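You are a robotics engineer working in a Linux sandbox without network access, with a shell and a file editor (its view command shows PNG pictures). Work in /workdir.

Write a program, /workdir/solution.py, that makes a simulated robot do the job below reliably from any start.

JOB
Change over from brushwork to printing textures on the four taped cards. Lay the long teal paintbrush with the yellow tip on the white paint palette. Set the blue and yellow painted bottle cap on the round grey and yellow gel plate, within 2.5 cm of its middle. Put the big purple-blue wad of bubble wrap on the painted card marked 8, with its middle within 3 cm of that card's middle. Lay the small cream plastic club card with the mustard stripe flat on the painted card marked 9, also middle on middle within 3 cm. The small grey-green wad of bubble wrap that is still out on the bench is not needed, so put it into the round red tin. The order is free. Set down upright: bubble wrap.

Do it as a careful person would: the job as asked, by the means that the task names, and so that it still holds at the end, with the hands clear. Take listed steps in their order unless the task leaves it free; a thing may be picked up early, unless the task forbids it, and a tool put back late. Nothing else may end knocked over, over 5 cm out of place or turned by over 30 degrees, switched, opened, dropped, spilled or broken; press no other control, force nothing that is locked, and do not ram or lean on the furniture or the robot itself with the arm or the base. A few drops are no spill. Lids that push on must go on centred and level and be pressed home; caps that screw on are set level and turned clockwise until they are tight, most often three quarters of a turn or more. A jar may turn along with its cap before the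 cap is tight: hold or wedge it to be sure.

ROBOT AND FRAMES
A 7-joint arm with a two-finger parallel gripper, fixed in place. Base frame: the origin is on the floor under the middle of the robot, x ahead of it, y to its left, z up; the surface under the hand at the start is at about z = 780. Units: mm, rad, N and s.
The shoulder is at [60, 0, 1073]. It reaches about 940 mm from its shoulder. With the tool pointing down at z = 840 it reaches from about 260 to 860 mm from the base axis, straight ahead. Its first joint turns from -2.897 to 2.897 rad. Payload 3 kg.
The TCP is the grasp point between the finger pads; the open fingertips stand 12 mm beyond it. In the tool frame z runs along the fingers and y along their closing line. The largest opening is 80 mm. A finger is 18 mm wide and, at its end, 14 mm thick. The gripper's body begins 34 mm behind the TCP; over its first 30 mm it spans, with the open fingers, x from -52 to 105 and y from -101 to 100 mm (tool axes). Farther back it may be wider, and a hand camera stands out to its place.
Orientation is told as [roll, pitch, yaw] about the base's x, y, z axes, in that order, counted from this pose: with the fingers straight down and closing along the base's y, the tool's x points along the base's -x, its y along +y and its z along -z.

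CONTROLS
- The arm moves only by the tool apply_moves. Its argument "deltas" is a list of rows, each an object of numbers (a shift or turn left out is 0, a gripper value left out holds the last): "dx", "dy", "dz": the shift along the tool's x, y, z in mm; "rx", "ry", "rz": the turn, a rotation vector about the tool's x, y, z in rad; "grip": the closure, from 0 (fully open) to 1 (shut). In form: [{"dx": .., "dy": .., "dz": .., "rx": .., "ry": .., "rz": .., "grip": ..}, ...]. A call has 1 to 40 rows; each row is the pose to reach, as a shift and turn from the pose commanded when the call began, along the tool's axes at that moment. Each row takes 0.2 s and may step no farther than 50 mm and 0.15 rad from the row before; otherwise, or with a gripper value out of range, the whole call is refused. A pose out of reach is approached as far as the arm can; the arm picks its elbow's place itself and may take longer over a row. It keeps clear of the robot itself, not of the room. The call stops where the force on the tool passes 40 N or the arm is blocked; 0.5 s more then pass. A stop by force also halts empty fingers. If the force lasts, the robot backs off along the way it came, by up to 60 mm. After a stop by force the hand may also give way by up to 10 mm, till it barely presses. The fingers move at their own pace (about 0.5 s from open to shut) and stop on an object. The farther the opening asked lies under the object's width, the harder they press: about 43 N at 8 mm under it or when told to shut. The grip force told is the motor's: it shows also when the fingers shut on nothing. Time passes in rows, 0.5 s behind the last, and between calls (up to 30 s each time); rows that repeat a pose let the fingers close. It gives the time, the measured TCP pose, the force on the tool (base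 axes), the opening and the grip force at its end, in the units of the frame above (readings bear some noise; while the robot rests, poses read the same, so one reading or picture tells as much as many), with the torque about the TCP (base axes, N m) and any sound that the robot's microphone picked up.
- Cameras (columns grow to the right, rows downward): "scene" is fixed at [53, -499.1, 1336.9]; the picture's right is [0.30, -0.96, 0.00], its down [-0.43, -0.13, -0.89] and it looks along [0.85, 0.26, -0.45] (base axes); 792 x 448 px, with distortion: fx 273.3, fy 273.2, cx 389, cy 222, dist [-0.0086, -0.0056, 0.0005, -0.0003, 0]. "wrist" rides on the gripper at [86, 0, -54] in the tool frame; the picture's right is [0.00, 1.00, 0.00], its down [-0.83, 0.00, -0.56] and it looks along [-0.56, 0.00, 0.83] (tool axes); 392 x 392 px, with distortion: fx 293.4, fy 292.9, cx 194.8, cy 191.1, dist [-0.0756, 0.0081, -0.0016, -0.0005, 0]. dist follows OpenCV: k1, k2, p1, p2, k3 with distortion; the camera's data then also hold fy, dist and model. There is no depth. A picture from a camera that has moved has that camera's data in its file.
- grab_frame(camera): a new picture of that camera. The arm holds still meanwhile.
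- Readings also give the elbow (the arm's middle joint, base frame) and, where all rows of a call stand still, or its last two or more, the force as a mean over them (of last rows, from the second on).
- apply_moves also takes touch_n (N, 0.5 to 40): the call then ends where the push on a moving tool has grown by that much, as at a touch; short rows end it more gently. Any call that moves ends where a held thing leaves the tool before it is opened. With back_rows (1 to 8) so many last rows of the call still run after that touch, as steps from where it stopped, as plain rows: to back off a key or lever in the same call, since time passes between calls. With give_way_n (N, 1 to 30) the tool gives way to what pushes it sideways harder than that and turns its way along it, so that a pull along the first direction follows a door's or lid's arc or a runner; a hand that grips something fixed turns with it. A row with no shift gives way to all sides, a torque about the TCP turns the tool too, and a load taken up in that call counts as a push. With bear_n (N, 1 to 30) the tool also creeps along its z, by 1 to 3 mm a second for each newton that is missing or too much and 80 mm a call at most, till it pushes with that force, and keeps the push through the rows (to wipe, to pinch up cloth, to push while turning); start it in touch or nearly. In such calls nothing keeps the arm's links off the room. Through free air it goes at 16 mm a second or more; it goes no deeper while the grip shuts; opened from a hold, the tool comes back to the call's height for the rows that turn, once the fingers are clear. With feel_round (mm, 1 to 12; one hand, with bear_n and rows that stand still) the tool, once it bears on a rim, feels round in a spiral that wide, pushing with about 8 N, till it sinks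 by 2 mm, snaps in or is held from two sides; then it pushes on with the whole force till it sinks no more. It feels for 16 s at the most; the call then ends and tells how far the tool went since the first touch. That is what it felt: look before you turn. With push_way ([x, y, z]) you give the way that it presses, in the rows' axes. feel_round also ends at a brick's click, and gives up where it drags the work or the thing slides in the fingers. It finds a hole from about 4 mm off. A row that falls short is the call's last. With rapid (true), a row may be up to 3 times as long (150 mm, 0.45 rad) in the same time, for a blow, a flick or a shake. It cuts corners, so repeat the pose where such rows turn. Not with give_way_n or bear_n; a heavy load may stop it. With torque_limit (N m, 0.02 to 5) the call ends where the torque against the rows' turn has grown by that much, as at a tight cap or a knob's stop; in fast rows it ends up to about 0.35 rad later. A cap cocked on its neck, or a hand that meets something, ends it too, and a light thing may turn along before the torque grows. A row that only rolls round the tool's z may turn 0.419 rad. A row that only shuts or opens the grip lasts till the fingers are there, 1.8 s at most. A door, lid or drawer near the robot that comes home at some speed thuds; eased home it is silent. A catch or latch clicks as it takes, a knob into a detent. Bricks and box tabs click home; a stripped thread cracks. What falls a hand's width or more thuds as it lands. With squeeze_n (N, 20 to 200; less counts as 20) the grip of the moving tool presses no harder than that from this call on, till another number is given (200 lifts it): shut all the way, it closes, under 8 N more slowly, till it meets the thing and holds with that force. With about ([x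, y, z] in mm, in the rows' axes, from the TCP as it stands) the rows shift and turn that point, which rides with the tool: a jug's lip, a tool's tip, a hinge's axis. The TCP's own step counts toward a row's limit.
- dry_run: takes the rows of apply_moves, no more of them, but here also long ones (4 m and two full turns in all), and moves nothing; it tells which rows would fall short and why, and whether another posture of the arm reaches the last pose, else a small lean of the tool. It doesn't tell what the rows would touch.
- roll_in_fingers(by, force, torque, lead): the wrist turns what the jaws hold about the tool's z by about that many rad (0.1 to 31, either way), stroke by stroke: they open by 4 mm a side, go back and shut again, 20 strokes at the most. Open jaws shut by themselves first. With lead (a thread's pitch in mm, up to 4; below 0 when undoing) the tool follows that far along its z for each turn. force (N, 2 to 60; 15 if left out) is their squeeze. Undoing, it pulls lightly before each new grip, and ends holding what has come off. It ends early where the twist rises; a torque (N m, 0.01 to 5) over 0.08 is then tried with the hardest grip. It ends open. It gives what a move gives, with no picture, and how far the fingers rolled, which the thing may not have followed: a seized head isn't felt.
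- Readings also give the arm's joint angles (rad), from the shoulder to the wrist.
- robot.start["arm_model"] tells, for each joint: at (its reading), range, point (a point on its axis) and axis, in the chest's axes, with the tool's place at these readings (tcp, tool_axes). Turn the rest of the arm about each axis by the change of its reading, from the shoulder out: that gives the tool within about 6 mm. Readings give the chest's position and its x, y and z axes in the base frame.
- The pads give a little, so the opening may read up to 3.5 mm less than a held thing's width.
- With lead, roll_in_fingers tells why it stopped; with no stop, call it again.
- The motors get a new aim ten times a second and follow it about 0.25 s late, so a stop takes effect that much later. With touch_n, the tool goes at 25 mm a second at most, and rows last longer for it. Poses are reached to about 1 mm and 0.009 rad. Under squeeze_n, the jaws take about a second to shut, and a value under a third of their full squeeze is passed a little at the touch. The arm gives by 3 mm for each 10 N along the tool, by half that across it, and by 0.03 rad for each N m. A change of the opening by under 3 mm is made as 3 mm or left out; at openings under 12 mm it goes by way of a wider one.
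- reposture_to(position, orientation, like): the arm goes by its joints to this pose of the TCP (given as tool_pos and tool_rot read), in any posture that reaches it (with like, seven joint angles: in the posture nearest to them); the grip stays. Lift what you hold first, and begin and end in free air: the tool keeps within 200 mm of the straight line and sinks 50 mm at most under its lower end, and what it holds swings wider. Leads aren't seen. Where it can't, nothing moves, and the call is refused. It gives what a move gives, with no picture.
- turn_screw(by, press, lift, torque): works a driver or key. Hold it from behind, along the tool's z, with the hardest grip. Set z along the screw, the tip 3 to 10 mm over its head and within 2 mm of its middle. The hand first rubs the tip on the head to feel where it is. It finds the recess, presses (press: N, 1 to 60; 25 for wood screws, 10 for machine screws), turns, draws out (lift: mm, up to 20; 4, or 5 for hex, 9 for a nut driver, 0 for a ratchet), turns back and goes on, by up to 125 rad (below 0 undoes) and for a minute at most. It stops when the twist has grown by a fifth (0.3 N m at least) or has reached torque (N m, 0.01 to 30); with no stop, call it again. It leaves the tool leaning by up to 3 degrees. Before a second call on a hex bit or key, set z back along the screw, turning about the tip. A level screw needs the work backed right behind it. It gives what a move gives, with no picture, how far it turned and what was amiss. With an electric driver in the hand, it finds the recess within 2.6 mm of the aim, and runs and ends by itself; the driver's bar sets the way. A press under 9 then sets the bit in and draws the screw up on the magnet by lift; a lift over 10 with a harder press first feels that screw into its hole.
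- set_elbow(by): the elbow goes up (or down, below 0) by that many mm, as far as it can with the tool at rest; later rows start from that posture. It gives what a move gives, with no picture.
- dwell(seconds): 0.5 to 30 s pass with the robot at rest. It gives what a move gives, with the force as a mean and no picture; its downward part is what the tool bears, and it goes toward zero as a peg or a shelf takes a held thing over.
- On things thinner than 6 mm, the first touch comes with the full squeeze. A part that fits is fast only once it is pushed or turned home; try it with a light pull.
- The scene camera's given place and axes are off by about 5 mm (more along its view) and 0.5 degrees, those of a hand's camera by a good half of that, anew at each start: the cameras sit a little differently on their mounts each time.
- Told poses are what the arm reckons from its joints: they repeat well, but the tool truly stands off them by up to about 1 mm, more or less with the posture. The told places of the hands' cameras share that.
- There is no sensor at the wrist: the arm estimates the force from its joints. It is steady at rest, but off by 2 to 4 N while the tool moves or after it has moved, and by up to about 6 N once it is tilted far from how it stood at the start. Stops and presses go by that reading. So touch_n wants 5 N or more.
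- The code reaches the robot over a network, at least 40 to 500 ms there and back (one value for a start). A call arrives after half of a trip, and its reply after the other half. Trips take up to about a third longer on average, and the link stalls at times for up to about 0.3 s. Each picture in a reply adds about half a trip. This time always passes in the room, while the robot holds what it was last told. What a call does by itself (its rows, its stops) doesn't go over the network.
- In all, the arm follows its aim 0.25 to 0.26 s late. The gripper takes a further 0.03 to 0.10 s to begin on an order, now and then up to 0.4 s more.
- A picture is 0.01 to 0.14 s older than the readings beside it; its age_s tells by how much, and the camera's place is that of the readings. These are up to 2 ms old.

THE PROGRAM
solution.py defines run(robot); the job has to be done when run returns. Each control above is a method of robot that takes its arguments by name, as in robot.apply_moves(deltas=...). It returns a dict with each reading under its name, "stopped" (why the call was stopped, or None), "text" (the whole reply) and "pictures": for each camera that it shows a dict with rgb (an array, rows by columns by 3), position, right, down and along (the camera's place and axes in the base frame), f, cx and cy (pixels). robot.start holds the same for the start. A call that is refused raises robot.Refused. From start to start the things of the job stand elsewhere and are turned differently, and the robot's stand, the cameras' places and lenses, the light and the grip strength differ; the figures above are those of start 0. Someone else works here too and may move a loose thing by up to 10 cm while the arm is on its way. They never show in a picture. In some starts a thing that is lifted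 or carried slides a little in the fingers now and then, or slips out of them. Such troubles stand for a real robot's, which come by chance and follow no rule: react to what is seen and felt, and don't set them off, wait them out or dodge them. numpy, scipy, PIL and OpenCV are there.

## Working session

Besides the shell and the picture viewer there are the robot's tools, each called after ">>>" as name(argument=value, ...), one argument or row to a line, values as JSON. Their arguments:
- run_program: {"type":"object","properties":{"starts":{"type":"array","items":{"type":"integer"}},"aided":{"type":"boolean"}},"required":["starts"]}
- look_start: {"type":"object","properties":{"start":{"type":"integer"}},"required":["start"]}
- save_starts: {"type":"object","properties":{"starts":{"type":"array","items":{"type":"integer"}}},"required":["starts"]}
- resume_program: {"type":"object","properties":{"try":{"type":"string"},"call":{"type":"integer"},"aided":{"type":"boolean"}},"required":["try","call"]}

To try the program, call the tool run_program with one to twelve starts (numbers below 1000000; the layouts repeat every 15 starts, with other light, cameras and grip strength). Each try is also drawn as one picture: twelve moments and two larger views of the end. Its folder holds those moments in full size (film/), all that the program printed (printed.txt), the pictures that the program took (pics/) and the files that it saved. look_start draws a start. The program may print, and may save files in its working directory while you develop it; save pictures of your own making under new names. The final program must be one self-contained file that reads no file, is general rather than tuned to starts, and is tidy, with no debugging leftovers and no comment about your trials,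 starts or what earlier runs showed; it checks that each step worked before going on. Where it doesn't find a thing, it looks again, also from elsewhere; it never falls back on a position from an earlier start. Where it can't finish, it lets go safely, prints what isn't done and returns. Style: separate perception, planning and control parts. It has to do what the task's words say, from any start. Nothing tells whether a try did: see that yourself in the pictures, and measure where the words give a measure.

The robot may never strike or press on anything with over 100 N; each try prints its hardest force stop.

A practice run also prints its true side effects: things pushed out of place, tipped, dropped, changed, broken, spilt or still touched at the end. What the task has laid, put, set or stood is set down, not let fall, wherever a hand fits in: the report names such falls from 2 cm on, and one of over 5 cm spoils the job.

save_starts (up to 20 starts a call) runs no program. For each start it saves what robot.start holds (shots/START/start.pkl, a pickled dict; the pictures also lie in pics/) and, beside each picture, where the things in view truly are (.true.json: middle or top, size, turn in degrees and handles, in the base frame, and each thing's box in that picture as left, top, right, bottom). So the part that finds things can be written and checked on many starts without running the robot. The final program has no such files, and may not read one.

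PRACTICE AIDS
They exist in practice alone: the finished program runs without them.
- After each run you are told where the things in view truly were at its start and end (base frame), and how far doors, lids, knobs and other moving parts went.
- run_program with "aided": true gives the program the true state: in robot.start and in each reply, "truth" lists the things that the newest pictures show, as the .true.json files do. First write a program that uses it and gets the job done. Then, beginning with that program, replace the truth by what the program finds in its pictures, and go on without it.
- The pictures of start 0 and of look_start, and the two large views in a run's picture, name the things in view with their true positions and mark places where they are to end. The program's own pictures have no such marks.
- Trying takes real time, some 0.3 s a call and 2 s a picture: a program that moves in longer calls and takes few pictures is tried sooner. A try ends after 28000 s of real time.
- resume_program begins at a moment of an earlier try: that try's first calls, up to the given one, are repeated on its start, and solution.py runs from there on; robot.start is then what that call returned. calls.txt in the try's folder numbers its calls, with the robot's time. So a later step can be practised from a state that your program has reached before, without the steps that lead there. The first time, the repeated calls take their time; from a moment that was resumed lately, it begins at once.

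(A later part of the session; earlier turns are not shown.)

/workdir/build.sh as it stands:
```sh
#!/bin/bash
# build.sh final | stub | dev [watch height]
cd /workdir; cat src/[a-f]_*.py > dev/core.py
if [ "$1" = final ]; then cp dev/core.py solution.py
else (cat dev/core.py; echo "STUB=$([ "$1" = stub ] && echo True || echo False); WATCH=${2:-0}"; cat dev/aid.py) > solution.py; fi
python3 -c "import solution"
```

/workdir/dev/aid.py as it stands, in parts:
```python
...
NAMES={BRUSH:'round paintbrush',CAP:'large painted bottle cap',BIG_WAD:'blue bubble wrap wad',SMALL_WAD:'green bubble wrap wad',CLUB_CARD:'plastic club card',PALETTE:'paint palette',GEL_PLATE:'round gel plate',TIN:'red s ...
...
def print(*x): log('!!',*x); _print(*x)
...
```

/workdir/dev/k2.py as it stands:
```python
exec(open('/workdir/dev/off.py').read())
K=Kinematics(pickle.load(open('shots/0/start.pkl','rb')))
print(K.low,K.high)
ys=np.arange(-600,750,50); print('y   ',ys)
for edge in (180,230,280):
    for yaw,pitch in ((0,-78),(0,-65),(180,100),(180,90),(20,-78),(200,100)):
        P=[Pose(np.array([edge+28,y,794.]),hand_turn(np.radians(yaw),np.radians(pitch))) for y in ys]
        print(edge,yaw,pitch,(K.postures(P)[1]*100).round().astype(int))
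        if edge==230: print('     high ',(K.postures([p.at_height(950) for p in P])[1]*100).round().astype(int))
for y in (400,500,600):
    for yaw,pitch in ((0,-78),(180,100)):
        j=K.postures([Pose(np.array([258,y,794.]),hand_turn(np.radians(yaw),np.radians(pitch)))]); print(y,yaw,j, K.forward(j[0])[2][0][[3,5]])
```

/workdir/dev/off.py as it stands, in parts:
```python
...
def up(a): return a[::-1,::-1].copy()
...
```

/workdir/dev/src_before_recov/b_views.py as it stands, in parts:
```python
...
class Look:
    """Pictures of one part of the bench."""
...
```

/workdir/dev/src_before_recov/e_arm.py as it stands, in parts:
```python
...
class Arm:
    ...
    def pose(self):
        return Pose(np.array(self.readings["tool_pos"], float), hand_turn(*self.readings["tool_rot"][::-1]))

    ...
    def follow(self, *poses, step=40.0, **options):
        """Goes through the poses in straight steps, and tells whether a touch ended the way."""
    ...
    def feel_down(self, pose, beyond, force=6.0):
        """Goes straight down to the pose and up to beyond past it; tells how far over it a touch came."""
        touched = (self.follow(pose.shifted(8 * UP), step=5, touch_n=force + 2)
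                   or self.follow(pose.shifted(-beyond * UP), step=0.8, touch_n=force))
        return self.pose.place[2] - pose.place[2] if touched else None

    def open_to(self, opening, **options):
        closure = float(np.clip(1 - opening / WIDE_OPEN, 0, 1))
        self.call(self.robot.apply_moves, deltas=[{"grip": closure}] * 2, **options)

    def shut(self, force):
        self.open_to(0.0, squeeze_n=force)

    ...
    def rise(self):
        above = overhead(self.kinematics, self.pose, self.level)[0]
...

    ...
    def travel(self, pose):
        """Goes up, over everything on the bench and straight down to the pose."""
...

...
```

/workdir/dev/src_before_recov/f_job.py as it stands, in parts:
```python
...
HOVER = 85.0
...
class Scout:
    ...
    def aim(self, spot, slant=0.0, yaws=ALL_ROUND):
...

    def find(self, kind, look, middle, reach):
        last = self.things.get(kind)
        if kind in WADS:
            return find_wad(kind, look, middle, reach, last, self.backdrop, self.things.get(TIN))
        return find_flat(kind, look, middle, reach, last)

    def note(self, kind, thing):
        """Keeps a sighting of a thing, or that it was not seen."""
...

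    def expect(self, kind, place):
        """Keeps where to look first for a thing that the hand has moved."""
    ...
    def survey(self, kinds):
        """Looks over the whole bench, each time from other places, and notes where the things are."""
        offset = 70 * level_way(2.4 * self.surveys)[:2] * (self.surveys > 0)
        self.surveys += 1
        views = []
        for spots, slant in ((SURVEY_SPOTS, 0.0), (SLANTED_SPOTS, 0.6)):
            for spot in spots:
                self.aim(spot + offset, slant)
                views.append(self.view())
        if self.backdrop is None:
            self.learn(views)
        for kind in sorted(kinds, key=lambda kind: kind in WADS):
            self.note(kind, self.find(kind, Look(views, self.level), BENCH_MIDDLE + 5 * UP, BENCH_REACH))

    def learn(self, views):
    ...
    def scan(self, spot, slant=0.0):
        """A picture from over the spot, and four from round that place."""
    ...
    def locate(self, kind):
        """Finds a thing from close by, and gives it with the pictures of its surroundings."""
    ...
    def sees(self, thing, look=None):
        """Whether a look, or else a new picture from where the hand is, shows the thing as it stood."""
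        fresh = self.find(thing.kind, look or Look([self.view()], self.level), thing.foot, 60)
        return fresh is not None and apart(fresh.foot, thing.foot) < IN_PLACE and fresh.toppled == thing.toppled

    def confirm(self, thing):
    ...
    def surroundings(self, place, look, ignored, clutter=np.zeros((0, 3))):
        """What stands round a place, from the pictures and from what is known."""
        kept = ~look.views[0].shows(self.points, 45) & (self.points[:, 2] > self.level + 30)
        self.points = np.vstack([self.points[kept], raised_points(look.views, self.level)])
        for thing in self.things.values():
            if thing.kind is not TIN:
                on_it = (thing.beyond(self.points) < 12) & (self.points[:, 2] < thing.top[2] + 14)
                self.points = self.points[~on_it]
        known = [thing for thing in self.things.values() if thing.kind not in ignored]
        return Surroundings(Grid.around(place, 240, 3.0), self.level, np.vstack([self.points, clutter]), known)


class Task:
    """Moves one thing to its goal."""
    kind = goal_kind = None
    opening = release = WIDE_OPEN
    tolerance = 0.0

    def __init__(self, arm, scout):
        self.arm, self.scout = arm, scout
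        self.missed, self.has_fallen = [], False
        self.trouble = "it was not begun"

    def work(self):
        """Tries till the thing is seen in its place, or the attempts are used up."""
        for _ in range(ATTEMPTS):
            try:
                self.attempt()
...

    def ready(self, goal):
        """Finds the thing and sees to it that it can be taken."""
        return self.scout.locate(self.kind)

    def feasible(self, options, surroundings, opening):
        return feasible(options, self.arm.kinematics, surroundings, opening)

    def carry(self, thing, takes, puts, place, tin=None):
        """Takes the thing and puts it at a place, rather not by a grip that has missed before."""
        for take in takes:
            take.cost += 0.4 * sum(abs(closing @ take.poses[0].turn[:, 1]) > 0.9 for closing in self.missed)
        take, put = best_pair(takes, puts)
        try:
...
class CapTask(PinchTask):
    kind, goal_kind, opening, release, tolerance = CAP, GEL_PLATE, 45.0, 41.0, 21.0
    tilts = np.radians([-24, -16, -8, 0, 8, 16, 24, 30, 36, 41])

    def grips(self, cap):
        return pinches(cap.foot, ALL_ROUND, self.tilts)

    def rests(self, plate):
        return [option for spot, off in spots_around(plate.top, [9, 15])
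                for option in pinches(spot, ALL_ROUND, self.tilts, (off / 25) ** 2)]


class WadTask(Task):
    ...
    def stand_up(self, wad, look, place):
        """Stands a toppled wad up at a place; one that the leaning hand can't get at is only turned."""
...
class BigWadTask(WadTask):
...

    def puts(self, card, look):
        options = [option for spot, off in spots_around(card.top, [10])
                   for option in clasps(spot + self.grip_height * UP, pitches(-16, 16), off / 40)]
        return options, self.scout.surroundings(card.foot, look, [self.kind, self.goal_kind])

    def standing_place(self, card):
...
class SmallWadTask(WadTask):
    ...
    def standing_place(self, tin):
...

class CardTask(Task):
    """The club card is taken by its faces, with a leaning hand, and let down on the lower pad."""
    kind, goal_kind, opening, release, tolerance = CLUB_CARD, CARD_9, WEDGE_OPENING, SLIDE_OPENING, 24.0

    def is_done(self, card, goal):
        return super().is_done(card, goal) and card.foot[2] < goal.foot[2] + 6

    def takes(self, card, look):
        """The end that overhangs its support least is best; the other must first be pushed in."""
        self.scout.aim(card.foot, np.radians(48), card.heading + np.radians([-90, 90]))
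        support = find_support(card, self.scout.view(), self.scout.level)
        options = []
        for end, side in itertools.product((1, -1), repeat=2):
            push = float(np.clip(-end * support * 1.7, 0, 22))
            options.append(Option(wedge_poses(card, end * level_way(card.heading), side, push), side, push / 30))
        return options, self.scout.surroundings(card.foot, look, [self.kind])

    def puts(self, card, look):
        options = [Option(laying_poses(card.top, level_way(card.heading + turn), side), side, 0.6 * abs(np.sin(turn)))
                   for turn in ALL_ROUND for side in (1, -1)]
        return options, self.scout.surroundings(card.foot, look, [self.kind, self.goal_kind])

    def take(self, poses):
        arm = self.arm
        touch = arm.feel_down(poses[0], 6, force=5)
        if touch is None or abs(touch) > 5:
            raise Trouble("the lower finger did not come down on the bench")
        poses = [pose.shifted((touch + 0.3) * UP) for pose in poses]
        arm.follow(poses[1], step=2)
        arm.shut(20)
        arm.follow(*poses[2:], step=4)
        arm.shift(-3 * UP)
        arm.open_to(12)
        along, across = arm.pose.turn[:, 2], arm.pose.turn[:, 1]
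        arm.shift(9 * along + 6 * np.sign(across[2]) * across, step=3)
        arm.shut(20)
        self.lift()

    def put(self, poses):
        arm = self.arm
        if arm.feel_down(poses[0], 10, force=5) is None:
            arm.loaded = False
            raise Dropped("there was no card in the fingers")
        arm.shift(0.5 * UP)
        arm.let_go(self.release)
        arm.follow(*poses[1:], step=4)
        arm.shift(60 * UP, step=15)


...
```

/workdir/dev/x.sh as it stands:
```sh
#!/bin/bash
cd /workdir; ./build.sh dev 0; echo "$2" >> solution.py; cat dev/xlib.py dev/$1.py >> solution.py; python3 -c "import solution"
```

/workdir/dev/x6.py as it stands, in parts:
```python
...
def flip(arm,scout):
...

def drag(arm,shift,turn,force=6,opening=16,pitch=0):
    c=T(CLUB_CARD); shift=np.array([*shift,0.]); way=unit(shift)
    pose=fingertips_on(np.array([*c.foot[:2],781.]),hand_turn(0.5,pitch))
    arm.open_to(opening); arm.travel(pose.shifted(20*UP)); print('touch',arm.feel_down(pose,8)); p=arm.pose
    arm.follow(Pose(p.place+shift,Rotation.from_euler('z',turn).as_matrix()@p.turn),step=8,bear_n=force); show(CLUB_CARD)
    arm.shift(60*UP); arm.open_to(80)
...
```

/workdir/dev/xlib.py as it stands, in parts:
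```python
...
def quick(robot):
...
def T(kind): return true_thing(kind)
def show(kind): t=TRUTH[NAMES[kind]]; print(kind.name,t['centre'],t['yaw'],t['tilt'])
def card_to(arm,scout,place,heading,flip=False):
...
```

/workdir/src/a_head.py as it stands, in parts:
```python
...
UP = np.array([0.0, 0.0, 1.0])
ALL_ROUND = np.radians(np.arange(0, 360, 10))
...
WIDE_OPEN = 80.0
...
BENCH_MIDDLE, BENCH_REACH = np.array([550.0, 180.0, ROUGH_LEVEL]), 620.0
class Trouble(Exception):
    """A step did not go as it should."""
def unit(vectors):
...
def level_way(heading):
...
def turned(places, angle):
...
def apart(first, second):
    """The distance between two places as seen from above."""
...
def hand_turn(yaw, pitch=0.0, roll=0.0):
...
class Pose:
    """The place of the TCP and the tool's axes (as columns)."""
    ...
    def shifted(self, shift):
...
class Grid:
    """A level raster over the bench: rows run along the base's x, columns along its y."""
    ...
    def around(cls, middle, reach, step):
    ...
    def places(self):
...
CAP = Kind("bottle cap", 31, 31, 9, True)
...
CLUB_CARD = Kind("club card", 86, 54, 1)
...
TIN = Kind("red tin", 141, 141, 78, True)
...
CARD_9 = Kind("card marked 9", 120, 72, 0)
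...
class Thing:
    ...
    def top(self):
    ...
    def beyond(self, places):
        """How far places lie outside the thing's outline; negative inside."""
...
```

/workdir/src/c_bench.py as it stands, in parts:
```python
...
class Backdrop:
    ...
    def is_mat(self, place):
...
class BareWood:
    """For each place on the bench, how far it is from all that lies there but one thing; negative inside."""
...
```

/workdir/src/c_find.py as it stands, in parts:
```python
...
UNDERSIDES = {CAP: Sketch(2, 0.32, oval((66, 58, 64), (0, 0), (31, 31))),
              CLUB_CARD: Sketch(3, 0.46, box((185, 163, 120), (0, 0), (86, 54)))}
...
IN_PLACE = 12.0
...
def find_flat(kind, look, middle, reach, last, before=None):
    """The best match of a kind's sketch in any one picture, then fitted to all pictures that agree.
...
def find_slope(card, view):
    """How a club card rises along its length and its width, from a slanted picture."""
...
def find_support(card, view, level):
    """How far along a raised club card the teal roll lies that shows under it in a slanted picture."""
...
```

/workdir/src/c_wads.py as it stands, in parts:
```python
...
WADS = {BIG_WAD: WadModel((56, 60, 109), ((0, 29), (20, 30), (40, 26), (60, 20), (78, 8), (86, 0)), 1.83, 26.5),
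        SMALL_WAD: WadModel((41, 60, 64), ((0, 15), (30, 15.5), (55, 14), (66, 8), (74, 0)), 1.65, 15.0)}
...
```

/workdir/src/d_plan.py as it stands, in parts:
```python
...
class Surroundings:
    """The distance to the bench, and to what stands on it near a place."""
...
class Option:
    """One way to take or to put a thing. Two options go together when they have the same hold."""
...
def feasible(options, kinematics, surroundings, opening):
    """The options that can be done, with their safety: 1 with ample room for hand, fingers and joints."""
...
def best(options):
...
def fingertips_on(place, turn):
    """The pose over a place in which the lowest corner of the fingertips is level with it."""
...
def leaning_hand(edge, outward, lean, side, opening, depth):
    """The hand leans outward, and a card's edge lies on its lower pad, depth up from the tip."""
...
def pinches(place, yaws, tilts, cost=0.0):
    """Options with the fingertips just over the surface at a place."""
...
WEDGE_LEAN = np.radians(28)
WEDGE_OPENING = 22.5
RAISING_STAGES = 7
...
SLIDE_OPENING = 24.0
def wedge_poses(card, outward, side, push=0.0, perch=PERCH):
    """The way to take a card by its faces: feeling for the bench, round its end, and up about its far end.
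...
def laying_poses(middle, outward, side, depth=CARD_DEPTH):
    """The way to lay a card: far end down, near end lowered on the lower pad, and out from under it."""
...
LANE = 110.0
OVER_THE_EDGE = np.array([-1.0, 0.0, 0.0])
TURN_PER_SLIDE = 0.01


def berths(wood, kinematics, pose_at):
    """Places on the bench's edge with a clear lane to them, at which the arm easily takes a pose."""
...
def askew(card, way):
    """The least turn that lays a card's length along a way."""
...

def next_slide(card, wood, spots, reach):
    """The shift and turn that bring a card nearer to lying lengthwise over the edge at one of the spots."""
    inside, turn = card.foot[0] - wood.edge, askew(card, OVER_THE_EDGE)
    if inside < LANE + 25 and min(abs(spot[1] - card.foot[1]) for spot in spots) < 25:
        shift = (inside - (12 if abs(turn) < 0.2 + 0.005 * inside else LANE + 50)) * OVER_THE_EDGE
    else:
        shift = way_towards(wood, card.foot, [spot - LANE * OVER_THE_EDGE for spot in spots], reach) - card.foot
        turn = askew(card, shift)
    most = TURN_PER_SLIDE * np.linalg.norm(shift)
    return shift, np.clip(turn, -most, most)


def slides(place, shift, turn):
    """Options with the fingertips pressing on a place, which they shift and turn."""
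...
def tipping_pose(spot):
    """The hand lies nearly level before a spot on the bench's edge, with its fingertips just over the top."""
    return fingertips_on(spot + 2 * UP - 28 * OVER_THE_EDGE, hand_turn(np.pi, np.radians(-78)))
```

View /workdir/start0/pics/000_scene.png

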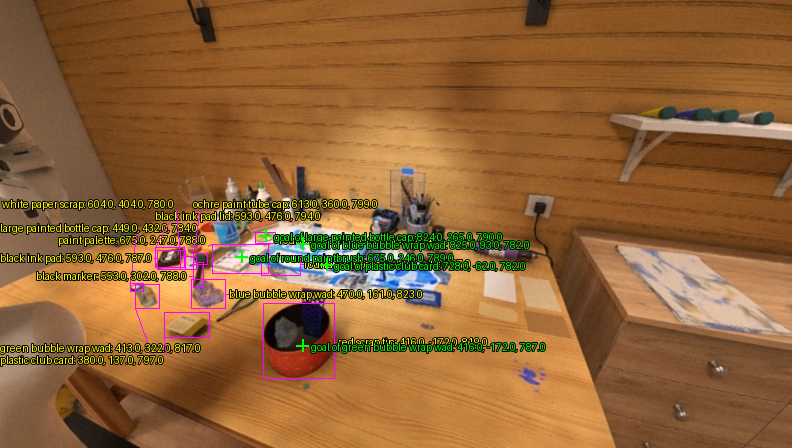

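```bash
cd /workdir
python3 - <<'E'
import re
def sub(path, old, new, count=1):
    s=open(path).read(); assert old in s, (path, old); open(path,'w').write(s.replace(old,new,count))
P='src/d_plan.py'; J='src/f_job.py'; A='src/e_arm.py'
sub(P,'''    """The hand lies nearly level before a spot on the bench's edge, with its fingertips just over the top."""
    return fingertips_on(spot + 2 * UP - 28 * OVER_THE_EDGE, hand_turn(np.pi, np.radians(-78)))''',
'''    """The hand lies before a spot on the bench's edge, with its fingers over the top and pointing a little up."""
    return Pose(spot + 13 * UP - 21 * OVER_THE_EDGE, hand_turn(np.pi, np.radians(100)))''')
sub(A,'''    def open_to(self''','''    def draw(self, poses, force):
        """Presses down at the first pose, and keeps the pressure along the rest."""
        down = (self.pose.turn.T @ -UP).tolist()
        self.follow(poses[0], poses[0], *poses, step=8, bear_n=force, push_way=down)

    def open_to(self''')
sub(J,'''        return find_flat(kind, look, middle, reach, last)
''','''        thing = find_flat(kind, look, middle, reach, last)
        if thing is None and kind in UNDERSIDES:
            return find_flat(kind, look, middle, reach, last, self.backdrop.look)
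        return thing
''')
sub(J,'''        for kind in sorted(kinds, key=lambda kind: kind in WADS):
            self.note(kind, self.find(kind, Look(views, self.level), BENCH_MIDDLE + 5 * UP, BENCH_REACH))
''','''        look = Look(views, self.level)
        for kind in sorted(kinds, key=lambda kind: kind in WADS):
            self.note(kind, self.find(kind, look, BENCH_MIDDLE + 5 * UP, BENCH_REACH))
        return look
''')
sub(J,'''        return fresh is not None and apart(fresh.foot, thing.foot) < IN_PLACE and fresh.toppled == thing.toppled
''','''        return (fresh is not None and apart(fresh.foot, thing.foot) < IN_PLACE
                and (fresh.toppled, fresh.upturned) == (thing.toppled, thing.upturned))
''')
sub(J,'''        return Surroundings(Grid.around(place, 240, 3.0), self.level, np.vstack([self.points, clutter]), known)
''','''        return Surroundings(Grid.around(place, 240, 3.0), self.level, self.backdrop.edge,
                            np.vstack([self.points, clutter]), known)

    def bare_wood(self, thing):
        """Where the bench is free for a thing, from a new survey."""
        others = [other for other in self.things.values() if other.kind is not thing.kind]
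        return BareWood(self.survey([]), self.backdrop.edge, thing, others)
''')
sub(J,'''    tolerance = 0.0

    def __init__''','''    tolerance = 0.0
    most_mends = 4

    def __init__''')
sub(J,'''        """Finds the thing and sees to it that it can be taken."""
        return self.scout.locate(self.kind)
''','''        """Finds the thing and sees to it that it can be taken."""
        for _ in range(self.most_mends):
            thing, look = self.scout.locate(self.kind)
            if self.is_done(thing, goal) or not self.mend(thing, look, goal):
                return thing, look
        raise Trouble("it could not be brought to lie so that it can be taken")

    def mend(self, thing, look, goal):
        """Does one step towards righting a thing that has fallen badly; tells whether there was need."""
        return False
''')
sub(J,'''    def grips(self, cap):
        return pinches(cap.foot, ALL_ROUND, self.tilts)
''','''    def is_done(self, cap, plate):
        return super().is_done(cap, plate) and not cap.upturned

    def mend(self, cap, look, plate):
        if cap.upturned:
            self.turn_over(cap, look)
        return cap.upturned

    def turn_over(self, cap, look):
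        """Swings the cap past upright at the bench's edge; one that the leaning hand can't get at is only moved."""
        grips, here = self.takes(cap, look)
        spots = berths(self.scout.bare_wood(cap), self.arm.kinematics, tipping_pose)
        spot = min(spots, key=lambda spot: apart(spot, cap.foot))
        takes = self.feasible(pinches(cap.foot, ALL_ROUND, [self.tipping_tilt]), here, self.opening)
        if takes:
            self.carry(cap, takes, [Option([tipping_pose(spot)], self.tipping_tilt)], spot - 25 * OVER_THE_EDGE)
        else:
            place = spot - LANE * OVER_THE_EDGE
            there = self.scout.surroundings(place, self.scout.scan(place), [self.kind])
            puts = self.feasible(self.grips(replace(cap, foot=place)), there, self.release)
            self.carry(cap, self.feasible(grips, here, self.opening), puts, place)

    def grips(self, cap):
        return pinches(cap.foot, ALL_ROUND, self.tilts)
''')
sub(J,'''    tilts = np.radians([-24, -16, -8, 0, 8, 16, 24, 30, 36, 41])
''','''    tilts, tipping_tilt = np.radians([-24, -16, -8, 0, 8, 16, 24, 30, 36, 41]), np.radians(-27)
''')
sub(J,'''    def ready(self, goal):
        for _ in range(4):
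            wad, look = self.scout.locate(self.kind)
            if not wad.toppled or self.is_done(wad, goal):
                return wad, look
            self.stand_up(wad, look, self.standing_place(goal))
        raise Trouble("it does not stand up")
''','''    def mend(self, wad, look, goal):
        if wad.toppled:
            self.stand_up(wad, look, self.standing_place(goal))
        return wad.toppled
''')
s=open(J).read()
a=s.index('class CardTask(Task):'); b=s.index('    def puts(self, card, look):\n        options = [Option(laying_poses')
s=s[:a]+'''class CardTask(Task):
    """The club card is taken by its faces, with a leaning hand, and let down on the lower pad.

    For that it has to overhang a perch; if it lies flat, it is first slid part way over the bench's edge.
    """
    kind, goal_kind, opening, release, tolerance = CLUB_CARD, CARD_9, WEDGE_OPENING, SLIDE_OPENING, 24.0
    most_mends = 20
    support = wood = last_slide = None

    def is_done(self, card, goal):
        return super().is_done(card, goal) and card.foot[2] < goal.foot[2] + 6

    def ready(self, goal):
        self.wood = self.last_slide = None
        return super().ready(goal)

    def mend(self, card, look, goal):
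        self.check_slide(card)
        self.support, height = None, card.foot[2] - self.scout.level
        if height > 6:
            self.scout.aim(card.foot, np.radians(48), card.heading + np.radians([-90, 90]))
            view = self.scout.view()
            slope = find_slope(card, view)
            if np.linalg.norm(slope) > 0.15:
                self.slide_down(card, look, slope)
                return True
            if height > 9:
                self.support = find_support(card, view, self.scout.level)
                return False
        if overhangs(card, self.scout.backdrop.edge):
            return False
        self.slide_on(card, look, goal)
        return True

    def check_slide(self, card):
        if self.last_slide:
            start, shift = self.last_slide
            if (card.foot - start) @ shift < 0.25 * shift @ shift and np.linalg.norm(shift) > 10:
                raise Trouble("it does not slide")

    def slide_down(self, card, look, slope):
        """Draws a leaning card by its low end off what it leans on."""
        offset = -np.clip(slope * 200, [-34, -18], [34, 18])
        place = card.top + np.append(turned(offset, card.heading), offset @ slope)
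        self.slide(card, look, place, np.append(-50 * turned(unit(slope), card.heading), 0), 0.0)

    def slide_on(self, card, look, goal):
        """Slides a flat card towards the bench's edge, or to the goal's middle if it is inside the goal's tapes."""
        reach = 18 if self.scout.backdrop.is_mat(card.foot) else 90
        if goal.beyond(card.foot) < 0:
            way = (goal.foot - card.foot) * [1, 1, 0]
            shift, turn, self.has_fallen = way * reach / max(np.linalg.norm(way), reach), 0.0, False
        else:
            self.wood = self.wood or self.scout.bare_wood(card)
            shift, turn = next_slide(card, self.wood, berths(self.wood, self.arm.kinematics, edge_pose), reach)
        self.slide(card, look, card.top, shift, turn)

    def slide(self, card, look, place, shift, turn):
        arm, surroundings = self.arm, self.scout.surroundings(card.foot, look, [self.kind])
        poses = best(self.feasible(slides(place, shift, turn), surroundings, PRESS_OPENING)).poses
        try:
            arm.travel(poses[0].shifted(HOVER * UP))
            arm.open_to(PRESS_OPENING)
            touch = arm.feel_down(poses[0], 12)
            if touch is None or touch > 8:
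                raise Trouble("the fingers did not come down on it")
            arm.draw([pose.shifted(touch * UP) for pose in poses], 8)
            self.scout.expect(self.kind, (card.foot + 0.9 * shift) * [1, 1, 0] + self.scout.level * UP)
            self.last_slide = card.foot, shift
        finally:
            arm.rise()
            arm.open_to(WIDE_OPEN)

    def takes(self, card, look):
        """On a perch, the end that overhangs least is best; the other must first be pushed in."""
        options = []
        for end, side in itertools.product((1, -1), repeat=2):
            outward, hold = end * level_way(card.heading), -side if card.upturned else side
            if self.support is not None:
                push = float(np.clip(-end * self.support * 1.7, 0, 22))
                options.append(Option(wedge_poses(card, outward, side, push), hold, push / 30))
            elif outward @ OVER_THE_EDGE > 0:
                options.append(Option(wedge_poses(card, outward, side, perch=0), hold))
        return options, self.scout.surroundings(card.foot, look, [self.kind])

'''+s[b:]
s=s.replace('''        arm.follow(poses[1], step=2)
        arm.shut(20)
        arm.follow(*poses[2:], step=4)
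''','''        arm.follow(*poses[1:-RAISING_STAGES - 1], step=8)
        arm.follow(poses[-RAISING_STAGES - 1], step=2)
        arm.shut(20)
        arm.follow(*poses[-RAISING_STAGES:], step=4)
''')
open(J,'w').write(s)
sub(P,'''def next_slide(''','''def overhangs(card, edge):
    """Whether a card lies lengthwise over the bench's edge, far enough to get a finger under it."""
    return card.foot[0] < edge + 26 and abs(askew(card, OVER_THE_EDGE)) < 0.4


def edge_pose(spot):
    """The hand's pose round the end of a card that overhangs the bench's edge at a spot."""
    return leaning_hand(spot + 30 * OVER_THE_EDGE, OVER_THE_EDGE, WEDGE_LEAN, 1, WEDGE_OPENING, 10.0)


def next_slide(''')
sub(P,'''TURN_PER_SLIDE = 0.01
''','''TURN_PER_SLIDE = 0.01
PRESS_OPENING = 16.0
''')
E
./build.sh dev 0 && echo ok; grep -n "slides(" src/*.py
```

```text
ok
src/d_plan.py:333:def slides(place, shift, turn):
src/f_job.py:468:        poses = best(self.feasible(slides(place, shift, turn), surroundings, PRESS_OPENING)).poses
```

```bash
cd /workdir && python3 - <<'E'
s=open('dev/x6.py').read()
s=s[:s.index('def drag(')]
s+='''
def free_spot(scout,rng,lo=(60,-150),hi=(330,450)):
    wood=scout.bare_wood(T(CLUB_CARD)); P=wood.grid.places()
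    ok=(wood.room>75)&(P[...,0]>wood.edge+lo[0]+40)&(P[...,0]<wood.edge+hi[0])&(P[...,1]>lo[1])&(P[...,1]<hi[1])&(apart(P,T(CLUB_CARD).foot)>130)&(apart(P,T(TIN).foot)>230)
    c=P[ok]; return c[rng.integers(len(c))]
def _run(robot):
    arm,scout=quick(robot); scout.survey(list(NAMES)); rng=np.random.default_rng(int(abs(robot.start['tool_pos'][0]*10+T(CAP).foot[1])))
    if DO_CAP:
        for i in range(3):
            try: flip(arm,scout); break
            except Trouble as t: print(t); arm.open_to(45); arm.rise(); arm.open_to(80)
        scout.expect(CAP,T(CAP).foot*[1,1,0]+780*UP)
        task=CapTask(arm,scout); task.work(); print('cap:',task.trouble); show(CAP)
    if DO_CARD:
        spot=free_spot(scout,rng); print('spot',spot)
        hs=rng.permutation(ALL_ROUND); sur=scout.surroundings(np.append(spot,780),scout.scan(spot),[CLUB_CARD])
        opts=feasible([Option(laying_poses(np.append(spot,780),level_way(h),s),h) for h in hs for s in (1,-1)],arm.kinematics,sur,24)
        hs=[o.hold for o in opts if o.safety>0.7]; h=[x for x in hs if hs.count(x)==2][0]
        card_to(arm,scout,(*spot,780),h,rng.random()<0.5); scout.expect(CLUB_CARD,np.append(spot,780))
        task=CardTask(arm,scout); task.work(); print('card:',task.trouble); show(CLUB_CARD)
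'''
open('dev/x7.py','w').write(s)
E
dev/x.sh x7 "DO_CAP=DO_CARD=True"
```

```text
(no output)
```

>>> run_program(
  starts=[58,61],
  aided=true,
)

```text
start 58: the program ran to its end; ended at 368 s after 214 calls; force stops 0; side effects: none; picture: runs/030_start58/film.png
truly, at the start (base frame, mm): round paintbrush middle [632.0, 92.0, 787.0], turned 75.0 degrees; paint palette middle [625.0, 247.0, 788.0], turned -89.0 degrees; large painted bottle cap middle [358.0, 426.0, 784.0], turned -177.0 degrees; round gel plate middle [774.0, 265.0, 784.0], turned -90.0 degrees; blue bubble wrap wad middle [404.0, -13.0, 823.0], turned 138.0 degrees; number 8 card top [775.0, 93.0, 782.0], turned -90.0 degrees; green bubble wrap wad middle [217.0, 268.0, 817.0], turned 114.0 degrees; red scrap tin middle [380.0, -201.0, 819.0], turned -120.0 degrees; plastic club card middle [330.0, 137.0, 797.0], turned -90.0 degrees; number 9 card top [678.0, -62.0, 782.0], turned -90.0 degrees; black marker middle [503.0, 302.0, 788.0], turned -137.0 degrees; ochre paint tube cap middle [563.0, 360.0, 799.0], turned 118.0 degrees; pliers handle middle [437.0, 82.0, 784.0], turned to 4.4 degrees (shut 0.0, open 40.0); teal pliers middle [421.0, 67.0, 784.0], turned -105.0 degrees; white paper scrap middle [554.0, 404.0, 780.0], its own corners [[520.0, 409.0, 780.0], [528.0, 344.0, 780.0], [583.0, 420.0, 780.0], [583.0, 447.0, 780.0]], 100% lying open; black ink pad lid middle [543.0, 476.0, 794.0], turned -138.0 degrees
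truly, at the end (base frame, mm): round paintbrush middle [632.0, 92.0, 787.0], turned 75.0 degrees; paint palette middle [625.0, 247.0, 788.0], turned -89.0 degrees; large painted bottle cap middle [775.0, 266.0, 791.0], turned 149.0 degrees; round gel plate middle [774.0, 266.0, 784.0], turned -90.0 degrees; blue bubble wrap wad middle [404.0, -13.0, 823.0], turned 138.0 degrees; number 8 card top [775.0, 93.0, 782.0], turned -90.0 degrees; green bubble wrap wad middle [217.0, 268.0, 817.0], turned 114.0 degrees; red scrap tin middle [380.0, -201.0, 819.0], turned -120.0 degrees; plastic club card middle [330.0, 137.0, 797.0], turned -90.0 degrees; number 9 card top [678.0, -62.0, 782.0], turned -90.0 degrees; pliers handle middle [437.0, 82.0, 784.0], turned to 4.4 degrees (shut 0.0, open 40.0); teal pliers middle [421.0, 67.0, 784.0], turned -105.0 degrees; black marker middle [503.0, 302.0, 788.0], turned -137.0 degrees; bottom tape strip middle [638.0, 13.0, 783.0], turned -90.0 degrees; grey bubble wrap wad middle [419.0, -218.0, 821.0], turned -114.0 degrees; ochre paint tube cap middle [563.0, 360.0, 799.0], turned 118.0 degrees
truly, parts that move: pliers handle turns from 0 (shut) to 40 (open) degrees: 4.4 at the start, 4.4 to 4.4 on the way, 4.4 at the end; punch button slides from 0 (shut) to 4 (open) mm: -0 at the start, -0 to -0 on the way, -0 at the end; water mister pump slides from 0 (shut) to 6 (open) mm: -0 at the start, -0 to -0 on the way, -0 at the end; front art card turns from 0 (shut) to -138 (open) degrees: 0 at the start, 0 to 0 on the way, 0 at the end; date stamp handle slides from 0 (shut) to 12 (open) mm: -0 at the start, -0 to -0 on the way, -0 at the end; brayer roller turns from 0 (shut) to 360 (open) degrees: -0.1 at the start, -0.1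 to -0.1 on the way, -0.1 at the end

start 61: the program ran to its end; ended at 227 s after 158 calls; force stops 0; side effects: none; picture: runs/030_start61/film.png
truly, at the start (base frame, mm): round paintbrush middle [632.0, 92.0, 787.0], turned 75.0 degrees; paint palette middle [625.0, 246.0, 788.0], turned -89.0 degrees; large painted bottle cap middle [242.0, 239.0, 784.0], turned 38.0 degrees; round gel plate middle [774.0, 265.0, 784.0], turned -90.0 degrees; blue bubble wrap wad middle [365.0, 288.0, 823.0], turned 137.0 degrees; number 8 card top [775.0, 93.0, 782.0], turned -90.0 degrees; green bubble wrap wad middle [324.0, 482.0, 817.0], turned -35.0 degrees; red scrap tin middle [387.0, -238.0, 819.0], turned -121.0 degrees; plastic club card middle [330.0, 137.0, 797.0], turned -90.0 degrees; number 9 card top [678.0, -62.0, 782.0], turned -90.0 degrees; black marker middle [503.0, 302.0, 788.0], turned -137.0 degrees; ochre paint tube cap middle [563.0, 360.0, 799.0], turned 118.0 degrees; pliers handle middle [437.0, 82.0, 784.0], turned to 4.4 degrees (shut 0.0, open 40.0); teal pliers middle [421.0, 67.0, 784.0], turned -105.0 degrees; ochre paint tube middle [607.0, 384.0, 791.0], turned 118.0 degrees; white paper scrap middle [554.0, 404.0, 780.0], its own corners [[520.0, 408.0, 780.0], [528.0, 344.0, 780.0], [583.0, 420.0, 780.0], [583.0, 447.0, 780.0]], 100% lying open
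truly, at the end (base frame, mm): round paintbrush middle [632.0, 92.0, 787.0], turned 75.0 degrees; paint palette middle [625.0, 246.0, 788.0], turned -89.0 degrees; large painted bottle cap middle [774.0, 264.0, 791.0], turned 158.0 degrees; round gel plate middle [774.0, 266.0, 784.0], turned -90.0 degrees; blue bubble wrap wad middle [365.0, 288.0, 823.0], turned 137.0 degrees; number 8 card top [775.0, 93.0, 782.0], turned -90.0 degrees; green bubble wrap wad middle [324.0, 482.0, 817.0], turned -35.0 degrees; red scrap tin middle [387.0, -238.0, 819.0], turned -121.0 degrees; plastic club card middle [330.0, 137.0, 797.0], turned -90.0 degrees; number 9 card top [678.0, -62.0, 782.0], turned -90.0 degrees; teal pliers middle [421.0, 67.0, 784.0], turned -105.0 degrees; pliers handle middle [437.0, 82.0, 784.0], turned to 4.4 degrees (shut 0.0, open 40.0); bottom tape strip middle [638.0, 13.0, 783.0], turned -90.0 degrees; black marker middle [503.0, 302.0, 788.0], turned -137.0 degrees; grey bubble wrap wad middle [425.0, -256.0, 821.0], turned -115.0 degrees; purple stencil middle [372.0, -290.0, 845.0], turned -105.0 degrees
truly, parts that move: pliers handle turns from 0 (shut) to 40 (open) degrees: 4.4 at the start, 4.4 to 4.4 on the way, 4.4 at the end; punch button slides from 0 (shut) to 4 (open) mm: -0 at the start, -0 to -0 on the way, -0 at the end; front art card turns from 0 (shut) to -138 (open) degrees: 0 at the start, 0 to 0 on the way, 0 at the end; water mister pump slides from 0 (shut) to 6 (open) mm: -0 at the start, -0 to -0 on the way, -0 at the end; date stamp handle slides from 0 (shut) to 12 (open) mm: -0 at the start, -0 to -0 on the way, -0 at the end; brayer roller turns from 0 (shut) to 360 (open) degrees: -0.1 at the start, -0.1 to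 -0.1 on the way, -0.1 at the end
```

```bash
cd /workdir && for s in 58 61; do echo "#### $s"; cut -c1-170 runs/030_start$s/log.txt | grep -v "^[0-9]* repos" | tail -n +13; done
```

```text
#### 58
  find purple-blue wad 13 m0.64 r0.14 [404.6 -10.4 779.9] 0  true [404. -13. 780.] 138 err 2.7 t6.6
  find grey-green wad 13 m0.51 r0.32 [222.9 269.9 779.9] 0  true [217. 268. 780.] 114 err 6.2 t5.9
!! 1.0
38 apply [355.6, 425.5, 881.7] [-0.   -0.47  0.  ] F [1.0, -0.2, 0.4] w 80.0 0.0   
39 apply [355.6, 425.5, 881.8] [-0.   -0.47  0.  ] F [0.9, -0.1, 0.3] w 45.0 0.0   
40 apply [355.1, 426.4, 804.7] [ 0.   -0.47 -0.  ] F [1.3, 0.9, -0.5] w 45.0 0.0 {'touch_n': 8.0}  
41 apply [355.3, 426.4, 795.0] [ 0.   -0.47 -0.  ] F [1.1, 0.6, 0.5] w 45.0 0.0 {'touch_n': 6.0} stopped in row 15: the force on the tool changed by as much  
42 apply [356.2, 426.0, 797.1] [ 0.   -0.47  0.  ] F [1.7, -0.4, 0.3] w 45.0 0.1   
43 apply [355.7, 426.4, 796.8] [ 0.   -0.47  0.  ] F [1.6, -0.4, 0.0] w 30.2 22.0 {'squeeze_n': 25}  
      * large[358.0, 425.0, 845.0] y-177.0 t0 was [358.0, 426.0, 785.0]
44 apply [355.5, 425.7, 857.2] [ 0.   -0.47  0.  ] F [0.7, -0.2, 0.9] w 30.2 21.6   
!! bottle cap [358.0, 425.0, 845.0] -177.0 0
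      * large[358.0, 426.0, 837.0] y-166.0 t80 was [358.0, 425.0, 845.0]
45 apply [369.0, 426.4, 841.4] [ 0.    0.93 -0.  ] F [1.2, -0.2, -2.0] w 30.2 21.9   
!! bottle cap [358.0, 426.0, 837.0] -166.0 80
      * large[359.0, 426.0, 804.0] y-167.0 t79 was [358.0, 426.0, 837.0]
46 apply [370.2, 426.3, 808.4] [-0.    0.92  0.  ] F [-0.3, 0.8, -0.1] w 30.2 22.1 {'touch_n': 8.0}  
      * large[359.0, 425.0, 796.0] y-166.0 t80 was [359.0, 426.0, 804.0]
47 apply [370.3, 426.1, 800.6] [0.   0.93 0.  ] F [0.5, 0.8, -0.3] w 30.2 22.0 {'touch_n': 6.0} stopped in row 15: the force on the tool changed by as much  
!! -0.48647433206599544
48 apply [369.1, 426.3, 801.4] [0.   0.92 0.  ] F [0.8, 1.0, -1.3] w 30.2 22.3   
!! bottle cap [358.0, 426.0, 797.0] -166.0 80
      * large[383.0, 420.0, 784.0] y-33.0 t180 was [358.0, 426.0, 797.0]
49 apply [369.6, 425.9, 800.8] [0.   0.93 0.  ] F [0.6, 0.5, -1.2] w 39.2 0.1   
!! bottle cap [383.0, 420.0, 784.0] -33.0 180
50 apply [354.8, 426.5, 801.4] [ 0.   -0.47 -0.  ] F [0.6, 0.8, 0.7] w 39.2 0.0   
!! bottle cap [383.0, 420.0, 784.0] -33.0 180
51 apply [355.5, 426.1, 801.5] [-0.   -0.47 -0.  ] F [1.2, 0.7, 0.6] w 0.0 16.6 {'squeeze_n': 25}  
!! bottle cap [383.0, 420.0, 784.0] -33.0 180
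52 apply [355.1, 426.1, 861.1] [-0.   -0.47 -0.  ] F [1.3, 1.4, 1.1] w 0.0 16.1   
53 apply [362.4, 426.4, 836.2] [0.  0.8 0. ] F [0.0, -0.9, -0.4] w 0.0 16.4   
!! bottle cap [383.0, 420.0, 784.0] -33.0 180
54 apply [362.4, 426.1, 803.0] [ 0.    0.81 -0.  ] F [-0.1, 0.6, -0.1] w 0.0 16.6 {'touch_n': 8.0}  
      * large[390.0, 423.0, 784.0] y-24.0 t180 was [383.0, 420.0, 784.0]
55 apply [362.5, 425.9, 795.2] [-0.   0.8 -0. ] F [0.2, 0.8, -0.2] w 0.0 16.1 {'touch_n': 6.0} stopped in row 14: the force on the tool changed by as much  
!! 0.032049777246015765
!! bottle cap [390.0, 423.0, 784.0] -24.0 180
56 apply [362.6, 426.0, 795.3] [-0.   0.8 -0. ] F [0.2, 0.9, -0.3] w 41.0 0.0   
57 apply [362.4, 425.2, 865.3] [-0.   0.8 -0. ] F [0.8, -0.2, -0.8] w 41.0 0.1   
58 apply [362.4, 425.3, 865.3] [ 0.   0.8 -0. ] F [0.8, -0.2, -0.8] w 79.8 0.1   
!! bottle cap [390.0, 423.0, 784.0] -24.0 180
== bottle cap cpu 68
  find gel plate 5 m0.59 r-0.09 [774.5 267.2 779.9] -90  true [774. 265. 782.] -90 err 2.3 t2.7
  find bottle cap 5 m0.49 r0.00 [390.5 424.5 779.9] 0  true [390. 423. 780.] -24 err 1.6 t2.4
      * wooden[844.0, -218.0, 799.0] y25.0 t90 was [869.0, -211.0, 800.0]
  options 29 1
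  plan [390. 425. 797.] [  0. -27.   0.] safety 1.00 cost 0.14
  plan [203. 424. 793.] [180.  80.  -0.] safety 0.00 cost 0.00
107 apply [390.3, 425.5, 882.4] [ 0.   -0.47 -0.  ] F [1.7, -0.1, -0.2] w 79.8 0.0   
  find bottle cap 1 m0.21 r0.00 [389.  424.6 779.9] 0  true [390. 423. 780.] -24 err 1.9 t0.5
109 apply [390.4, 425.5, 882.5] [ 0.   -0.47 -0.  ] F [1.7, -0.1, -0.2] w 45.0 0.1   
110 apply [390.0, 424.5, 804.2] [ 0.   -0.47 -0.  ] F [0.8, -0.4, 1.3] w 45.0 0.0 {'touch_n': 8.0}  
111 apply [390.2, 424.8, 795.1] [ 0.   -0.47 -0.  ] F [0.1, -0.7, 1.5] w 45.0 0.3 {'touch_n': 6.0} stopped in row 17: the force on the tool changed by as much  
112 apply [390.3, 424.6, 796.5] [ 0.   -0.47 -0.  ] F [0.6, -0.3, -0.5] w 45.0 0.1   
113 apply [390.0, 424.7, 797.6] [ 0.   -0.47 -0.  ] F [1.5, 0.6, 2.1] w 28.3 22.1 {'squeeze_n': 25}  
      * large[390.0, 423.0, 843.0] y-24.0 t179 was [390.0, 424.0, 785.0]
114 apply [390.4, 424.3, 856.1] [ 0.   -0.47 -0.  ] F [0.7, -0.9, 0.0] w 28.3 21.7   
      * large[390.0, 423.0, 1018.0] y-24.0 t179 was [390.0, 423.0, 843.0]
      * large[216.0, 424.0, 1038.0] y34.0 t52 was [390.0, 423.0, 1018.0]
      * large[215.0, 423.0, 886.0] y34.0 t52 was [216.0, 424.0, 1038.0]
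117 apply [202.5, 423.6, 877.5] [ 3.13  1.4  -0.01] F [2.1, -1.4, 0.7] w 27.8 21.8   
      * large[216.0, 423.0, 810.0] y34.0 t52 was [215.0, 423.0, 886.0]
118 apply [203.2, 423.4, 801.6] [ 3.13  1.4  -0.01] F [3.3, 0.0, -0.2] w 27.8 21.7 {'touch_n': 8.0}  
      * large[216.0, 423.0, 803.0] y34.0 t52 was [216.0, 423.0, 810.0]
119 apply [203.1, 423.8, 794.7] [3.14 1.39 0.  ] F [2.8, 0.1, 0.8] w 27.8 22.6 {'touch_n': 6.0} stopped in row 12: the force on the tool changed by as much  
120 apply [203.2, 423.7, 795.7] [3.14 1.39 0.  ] F [2.8, -0.2, 0.0] w 27.8 22.0   
      * large[210.0, 420.0, 784.0] y40.0 t0 was [216.0, 423.0, 804.0]
121 apply [203.2, 423.7, 795.7] [3.14 1.39 0.  ] F [2.9, -0.2, 0.1] w 40.8 0.1   
122 apply [202.8, 423.2, 865.2] [ 3.14  1.39 -0.  ] F [2.9, -1.9, 1.0] w 40.8 0.0   
123 apply [202.8, 423.2, 865.0] [3.14 1.4  0.  ] F [3.0, -1.8, 0.9] w 40.8 0.1   
  find bottle cap 5 m0.56 r-0.84 [210.9 422.2 779.9] 41  true [210. 420. 780.] 40 err 2.4 t2.3
  options 318 1235
  plan [211. 422. 794.] [0. 0. 0.] safety 1.00 cost 0.00
  plan [775. 267. 799.] [  0.   0. 110.] safety 0.97 cost 0.00
137 apply [210.2, 422.4, 878.8] [ 0. -0.  0.] F [1.7, 0.0, 0.4] w 79.8 0.0   
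  find bottle cap 1 m0.52 r-17.24 [210.1 422.3 779.9] 45  true [210. 420. 780.] 40 err 2.3 t0.3
139 apply [210.2, 422.3, 878.9] [ 0. -0.  0.] F [1.8, -0.1, 0.3] w 44.8 0.0   
140 apply [211.6, 422.2, 802.0] [0.   0.01 0.  ] F [0.8, 0.2, 1.1] w 44.8 0.1 {'touch_n': 8.0}  
141 apply [210.9, 422.5, 792.2] [-0. -0.  0.] F [0.0, 0.9, 0.7] w 44.6 0.1 {'touch_n': 6.0} stopped in row 18: the force on the tool changed by as much  
142 apply [210.4, 421.4, 794.2] [-0. -0.  0.] F [0.0, 0.9, 0.5] w 44.8 0.0   
143 apply [210.4, 421.5, 794.1] [-0. -0.  0.] F [0.2, 0.9, 0.5] w 30.2 22.4 {'squeeze_n': 25}  
      * large[210.0, 421.0, 844.0] y39.0 t0 was [210.0, 421.0, 785.0]
144 apply [210.0, 422.1, 854.0] [-0. -0.  0.] F [0.6, -0.2, -0.3] w 30.2 22.0   
      * large[210.0, 421.0, 1020.0] y39.0 t0 was [210.0, 421.0, 844.0]
      * large[775.0, 266.0, 1020.0] y149.0 t0 was [210.0, 421.0, 1020.0]
      * large[774.0, 266.0, 874.0] y150.0 t0 was [775.0, 266.0, 1020.0]
147 apply [774.2, 267.2, 883.9] [0.   0.   1.92] F [1.3, -0.3, -0.6] w 30.2 21.3   
      * large[775.0, 266.0, 798.0] y150.0 t0 was [774.0, 266.0, 874.0]
148 apply [774.5, 267.5, 807.5] [0.   0.   1.92] F [0.7, -0.5, -0.7] w 30.2 21.6 {'touch_n': 8.0}  
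      * large[775.0, 266.0, 791.0] y149.0 t0 was [775.0, 266.0, 798.0]
149 apply [774.5, 266.8, 800.5] [0.   0.   1.92] F [0.1, -0.9, 0.0] w 30.2 21.9 {'touch_n': 6.0} stopped in row 14: the force on the tool changed by as much  
150 apply [774.5, 266.9, 800.5] [0.   0.   1.92] F [0.2, -0.8, -0.2] w 30.2 22.4   
151 apply [774.3, 266.8, 801.4] [0.   0.   1.92] F [0.7, -0.6, -0.8] w 41.3 0.2   
152 apply [773.9, 266.5, 871.0] [0.   0.   1.92] F [1.1, 1.3, 0.0] w 41.3 0.0   
153 apply [774.1, 266.6, 871.1] [0.   0.   1.92] F [1.2, 1.3, 0.0] w 41.3 0.1   
  find bottle cap 5 m0.63 r0.18 [775.6 268.  779.9] 150  true [775. 266. 787.] 149 err 2.1 t2.0
  find gel plate 5 m0.14 r-0.04 [773.9 267.1 779.9] -90  true [774. 266. 782.] -90 err 1.1 t1.8
!! cap: None
!! bottle cap [775.0, 266.0, 791.0] 149.0 0
!! spot [310. 356.]
  find club card 5 m0.45 r-0.60 [331.  138.6 795.4] -90  true [330. 137. 796.] -90 err 1.9 t2.2
213 apply [331.5, 110.9, 903.8] [ 0.49 -0.   -3.13] F [1.9, -0.5, -0.7] w 80.0 0.0   
  find club card 1 m0.00 r0.00 None true [330. 137. 796.] -90  t1.7
!! Traceback (most recent call last):
  File "solution.py", line 1928, in run
    try: _run(Proxy(robot))
         ~~~~^^^^^^^^^^^^^^
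  File "solution.py", line 1981, in _run
    card_to(arm,scout,(*spot,780),h,rng.random()<0.5); scout.expect(CLUB_CARD,np.append(spot,780))
    ~~~~~~~^^^^^^^^^^^^^^^^^^^^^^^^^^^^^^^^^^^^^^^^^^
  File "solution.py", line 1943, in card_to
    take=best(task.feasible(*task.takes(card,look),task.opening)); task.fetch(card,take)
                                                                   ~~~~~~~~~~^^^^^^^^^^^
  File "solution.py", line 1512, in fetch
    self.scout.confirm(thing)
    ~~~~~~~~~~~~~~~~~~^^^^^^^
  File "solution.py", line 1408, in confirm
    raise Trouble(f"the {thing.kind.name} is no longer seen where it stood")
<run_path>.Trouble: the club card is no longer seen where it stood

end cpu 122
#### 61
  find purple-blue wad 13 m0.64 r0.17 [366.3 288.3 780.4] 0  true [365. 288. 780.] 137 err 1.3 t5.8
  find grey-green wad 13 m0.64 r0.28 [322.8 481.5 780.4] 0  true [324. 482. 780.] -35 err 1.3 t5.0
!! there is no room for the hand
!! there is no room for the hand
!! there is no room for the hand
== bottle cap cpu 75
  find gel plate 5 m0.60 r-0.06 [773.8 265.2 780.4] -90  true [774. 265. 782.] -90 err 0.3 t2.5
  find bottle cap 5 m0.60 r-0.20 [242.2 238.4 780.4] 40  true [242. 239. 780.] 38 err 0.7 t1.7
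  options 27 1250
  plan [242. 238. 796.] [ 0.  8. 10.] safety 0.67 cost 0.04
  plan [774. 265. 801.] [  0.   8. 130.] safety 1.00 cost 0.04
84 apply [243.3, 239.3, 880.7] [-0.    0.14  0.17] F [0.0, 1.7, 1.3] w 80.0 0.1   
  find bottle cap 1 m0.49 r-0.62 [241.  238.5 780.4] 42  true [242. 239. 780.] 38 err 1.1 t0.4
86 apply [243.2, 239.2, 880.7] [-0.    0.14  0.17] F [-0.1, 1.7, 1.4] w 45.1 0.0   
87 apply [242.2, 237.9, 803.1] [0.01 0.14 0.17] F [-0.8, 1.9, 0.6] w 45.1 0.1 {'touch_n': 8.0}  
88 apply [242.4, 238.7, 793.6] [-0.    0.14  0.18] F [-0.4, 1.7, 1.2] w 45.1 0.0 {'touch_n': 6.0} stopped in row 16: the force on the tool changed by as much  
89 apply [241.6, 238.4, 795.4] [-0.    0.14  0.18] F [-1.0, 1.8, 0.7] w 45.1 0.0   
90 apply [241.9, 238.5, 795.4] [-0.    0.14  0.18] F [-0.5, 1.9, 1.0] w 29.1 22.2 {'squeeze_n': 25}  
      * large[242.0, 238.0, 845.0] y38.0 t0 was [242.0, 238.0, 785.0]
91 apply [241.8, 238.0, 855.5] [-0.    0.14  0.18] F [-0.5, 2.2, -0.3] w 29.1 22.7   
      * large[242.0, 238.0, 1020.0] y38.0 t0 was [242.0, 238.0, 845.0]
      * large[775.0, 264.0, 1020.0] y158.0 t0 was [242.0, 238.0, 1020.0]
      * large[774.0, 264.0, 875.0] y158.0 t0 was [775.0, 264.0, 1020.0]
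94 apply [773.5, 265.4, 885.8] [-0.    0.14  2.27] F [-0.9, 1.0, 1.8] w 29.1 22.4   
      * large[774.0, 264.0, 798.0] y158.0 t0 was [774.0, 264.0, 875.0]
95 apply [774.1, 264.4, 808.1] [0.   0.14 2.27] F [-0.1, 1.4, 0.8] w 29.1 22.8 {'touch_n': 8.0}  
      * large[774.0, 264.0, 791.0] y158.0 t0 was [774.0, 264.0, 798.0]
96 apply [773.5, 265.0, 801.7] [0.   0.14 2.27] F [-0.3, 1.5, 1.2] w 29.1 22.3 {'touch_n': 6.0} stopped in row 13: the force on the tool changed by as much  
97 apply [773.6, 265.1, 801.7] [0.   0.15 2.27] F [-0.1, 1.5, 1.1] w 29.1 23.3   
98 apply [773.6, 265.1, 801.7] [0.   0.15 2.27] F [0.1, 1.7, 0.5] w 41.3 0.0   
99 apply [773.9, 264.5, 871.6] [0.   0.14 2.27] F [-0.3, 0.6, 2.0] w 41.3 0.0   
100 apply [774.0, 264.6, 871.7] [0.   0.15 2.27] F [-0.3, 0.5, 2.1] w 41.3 0.0   
  find bottle cap 5 m0.63 r0.21 [774.5 264.  780.4] 159  true [774. 264. 787.] 158 err 0.5 t1.5
  find gel plate 5 m0.12 r-0.04 [773.1 264.6 780.4] -91  true [774. 266. 782.] -90 err 1.7 t1.8
!! cap: None
!! bottle cap [774.0, 264.0, 791.0] 158.0 0
!! spot [294.  -8.]
  find club card 5 m0.47 r-0.68 [330.2 136.4 796.1] -90  true [330. 137. 796.] -90 err 0.6 t1.7
!! Traceback (most recent call last):
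  File "solution.py", line 1928, in run
    try: _run(Proxy(robot))
         ~~~~^^^^^^^^^^^^^^
  File "solution.py", line 1981, in _run
    card_to(arm,scout,(*spot,780),h,rng.random()<0.5); scout.expect(CLUB_CARD,np.append(spot,780))
    ~~~~~~~^^^^^^^^^^^^^^^^^^^^^^^^^^^^^^^^^^^^^^^^^^
  File "solution.py", line 1943, in card_to
    take=best(task.feasible(*task.takes(card,look),task.opening)); task.fetch(card,take)
  File "solution.py", line 1017, in best
    raise Trouble("there is no room for the hand")
<run_path>.Trouble: there is no room for the hand

end cpu 113
```

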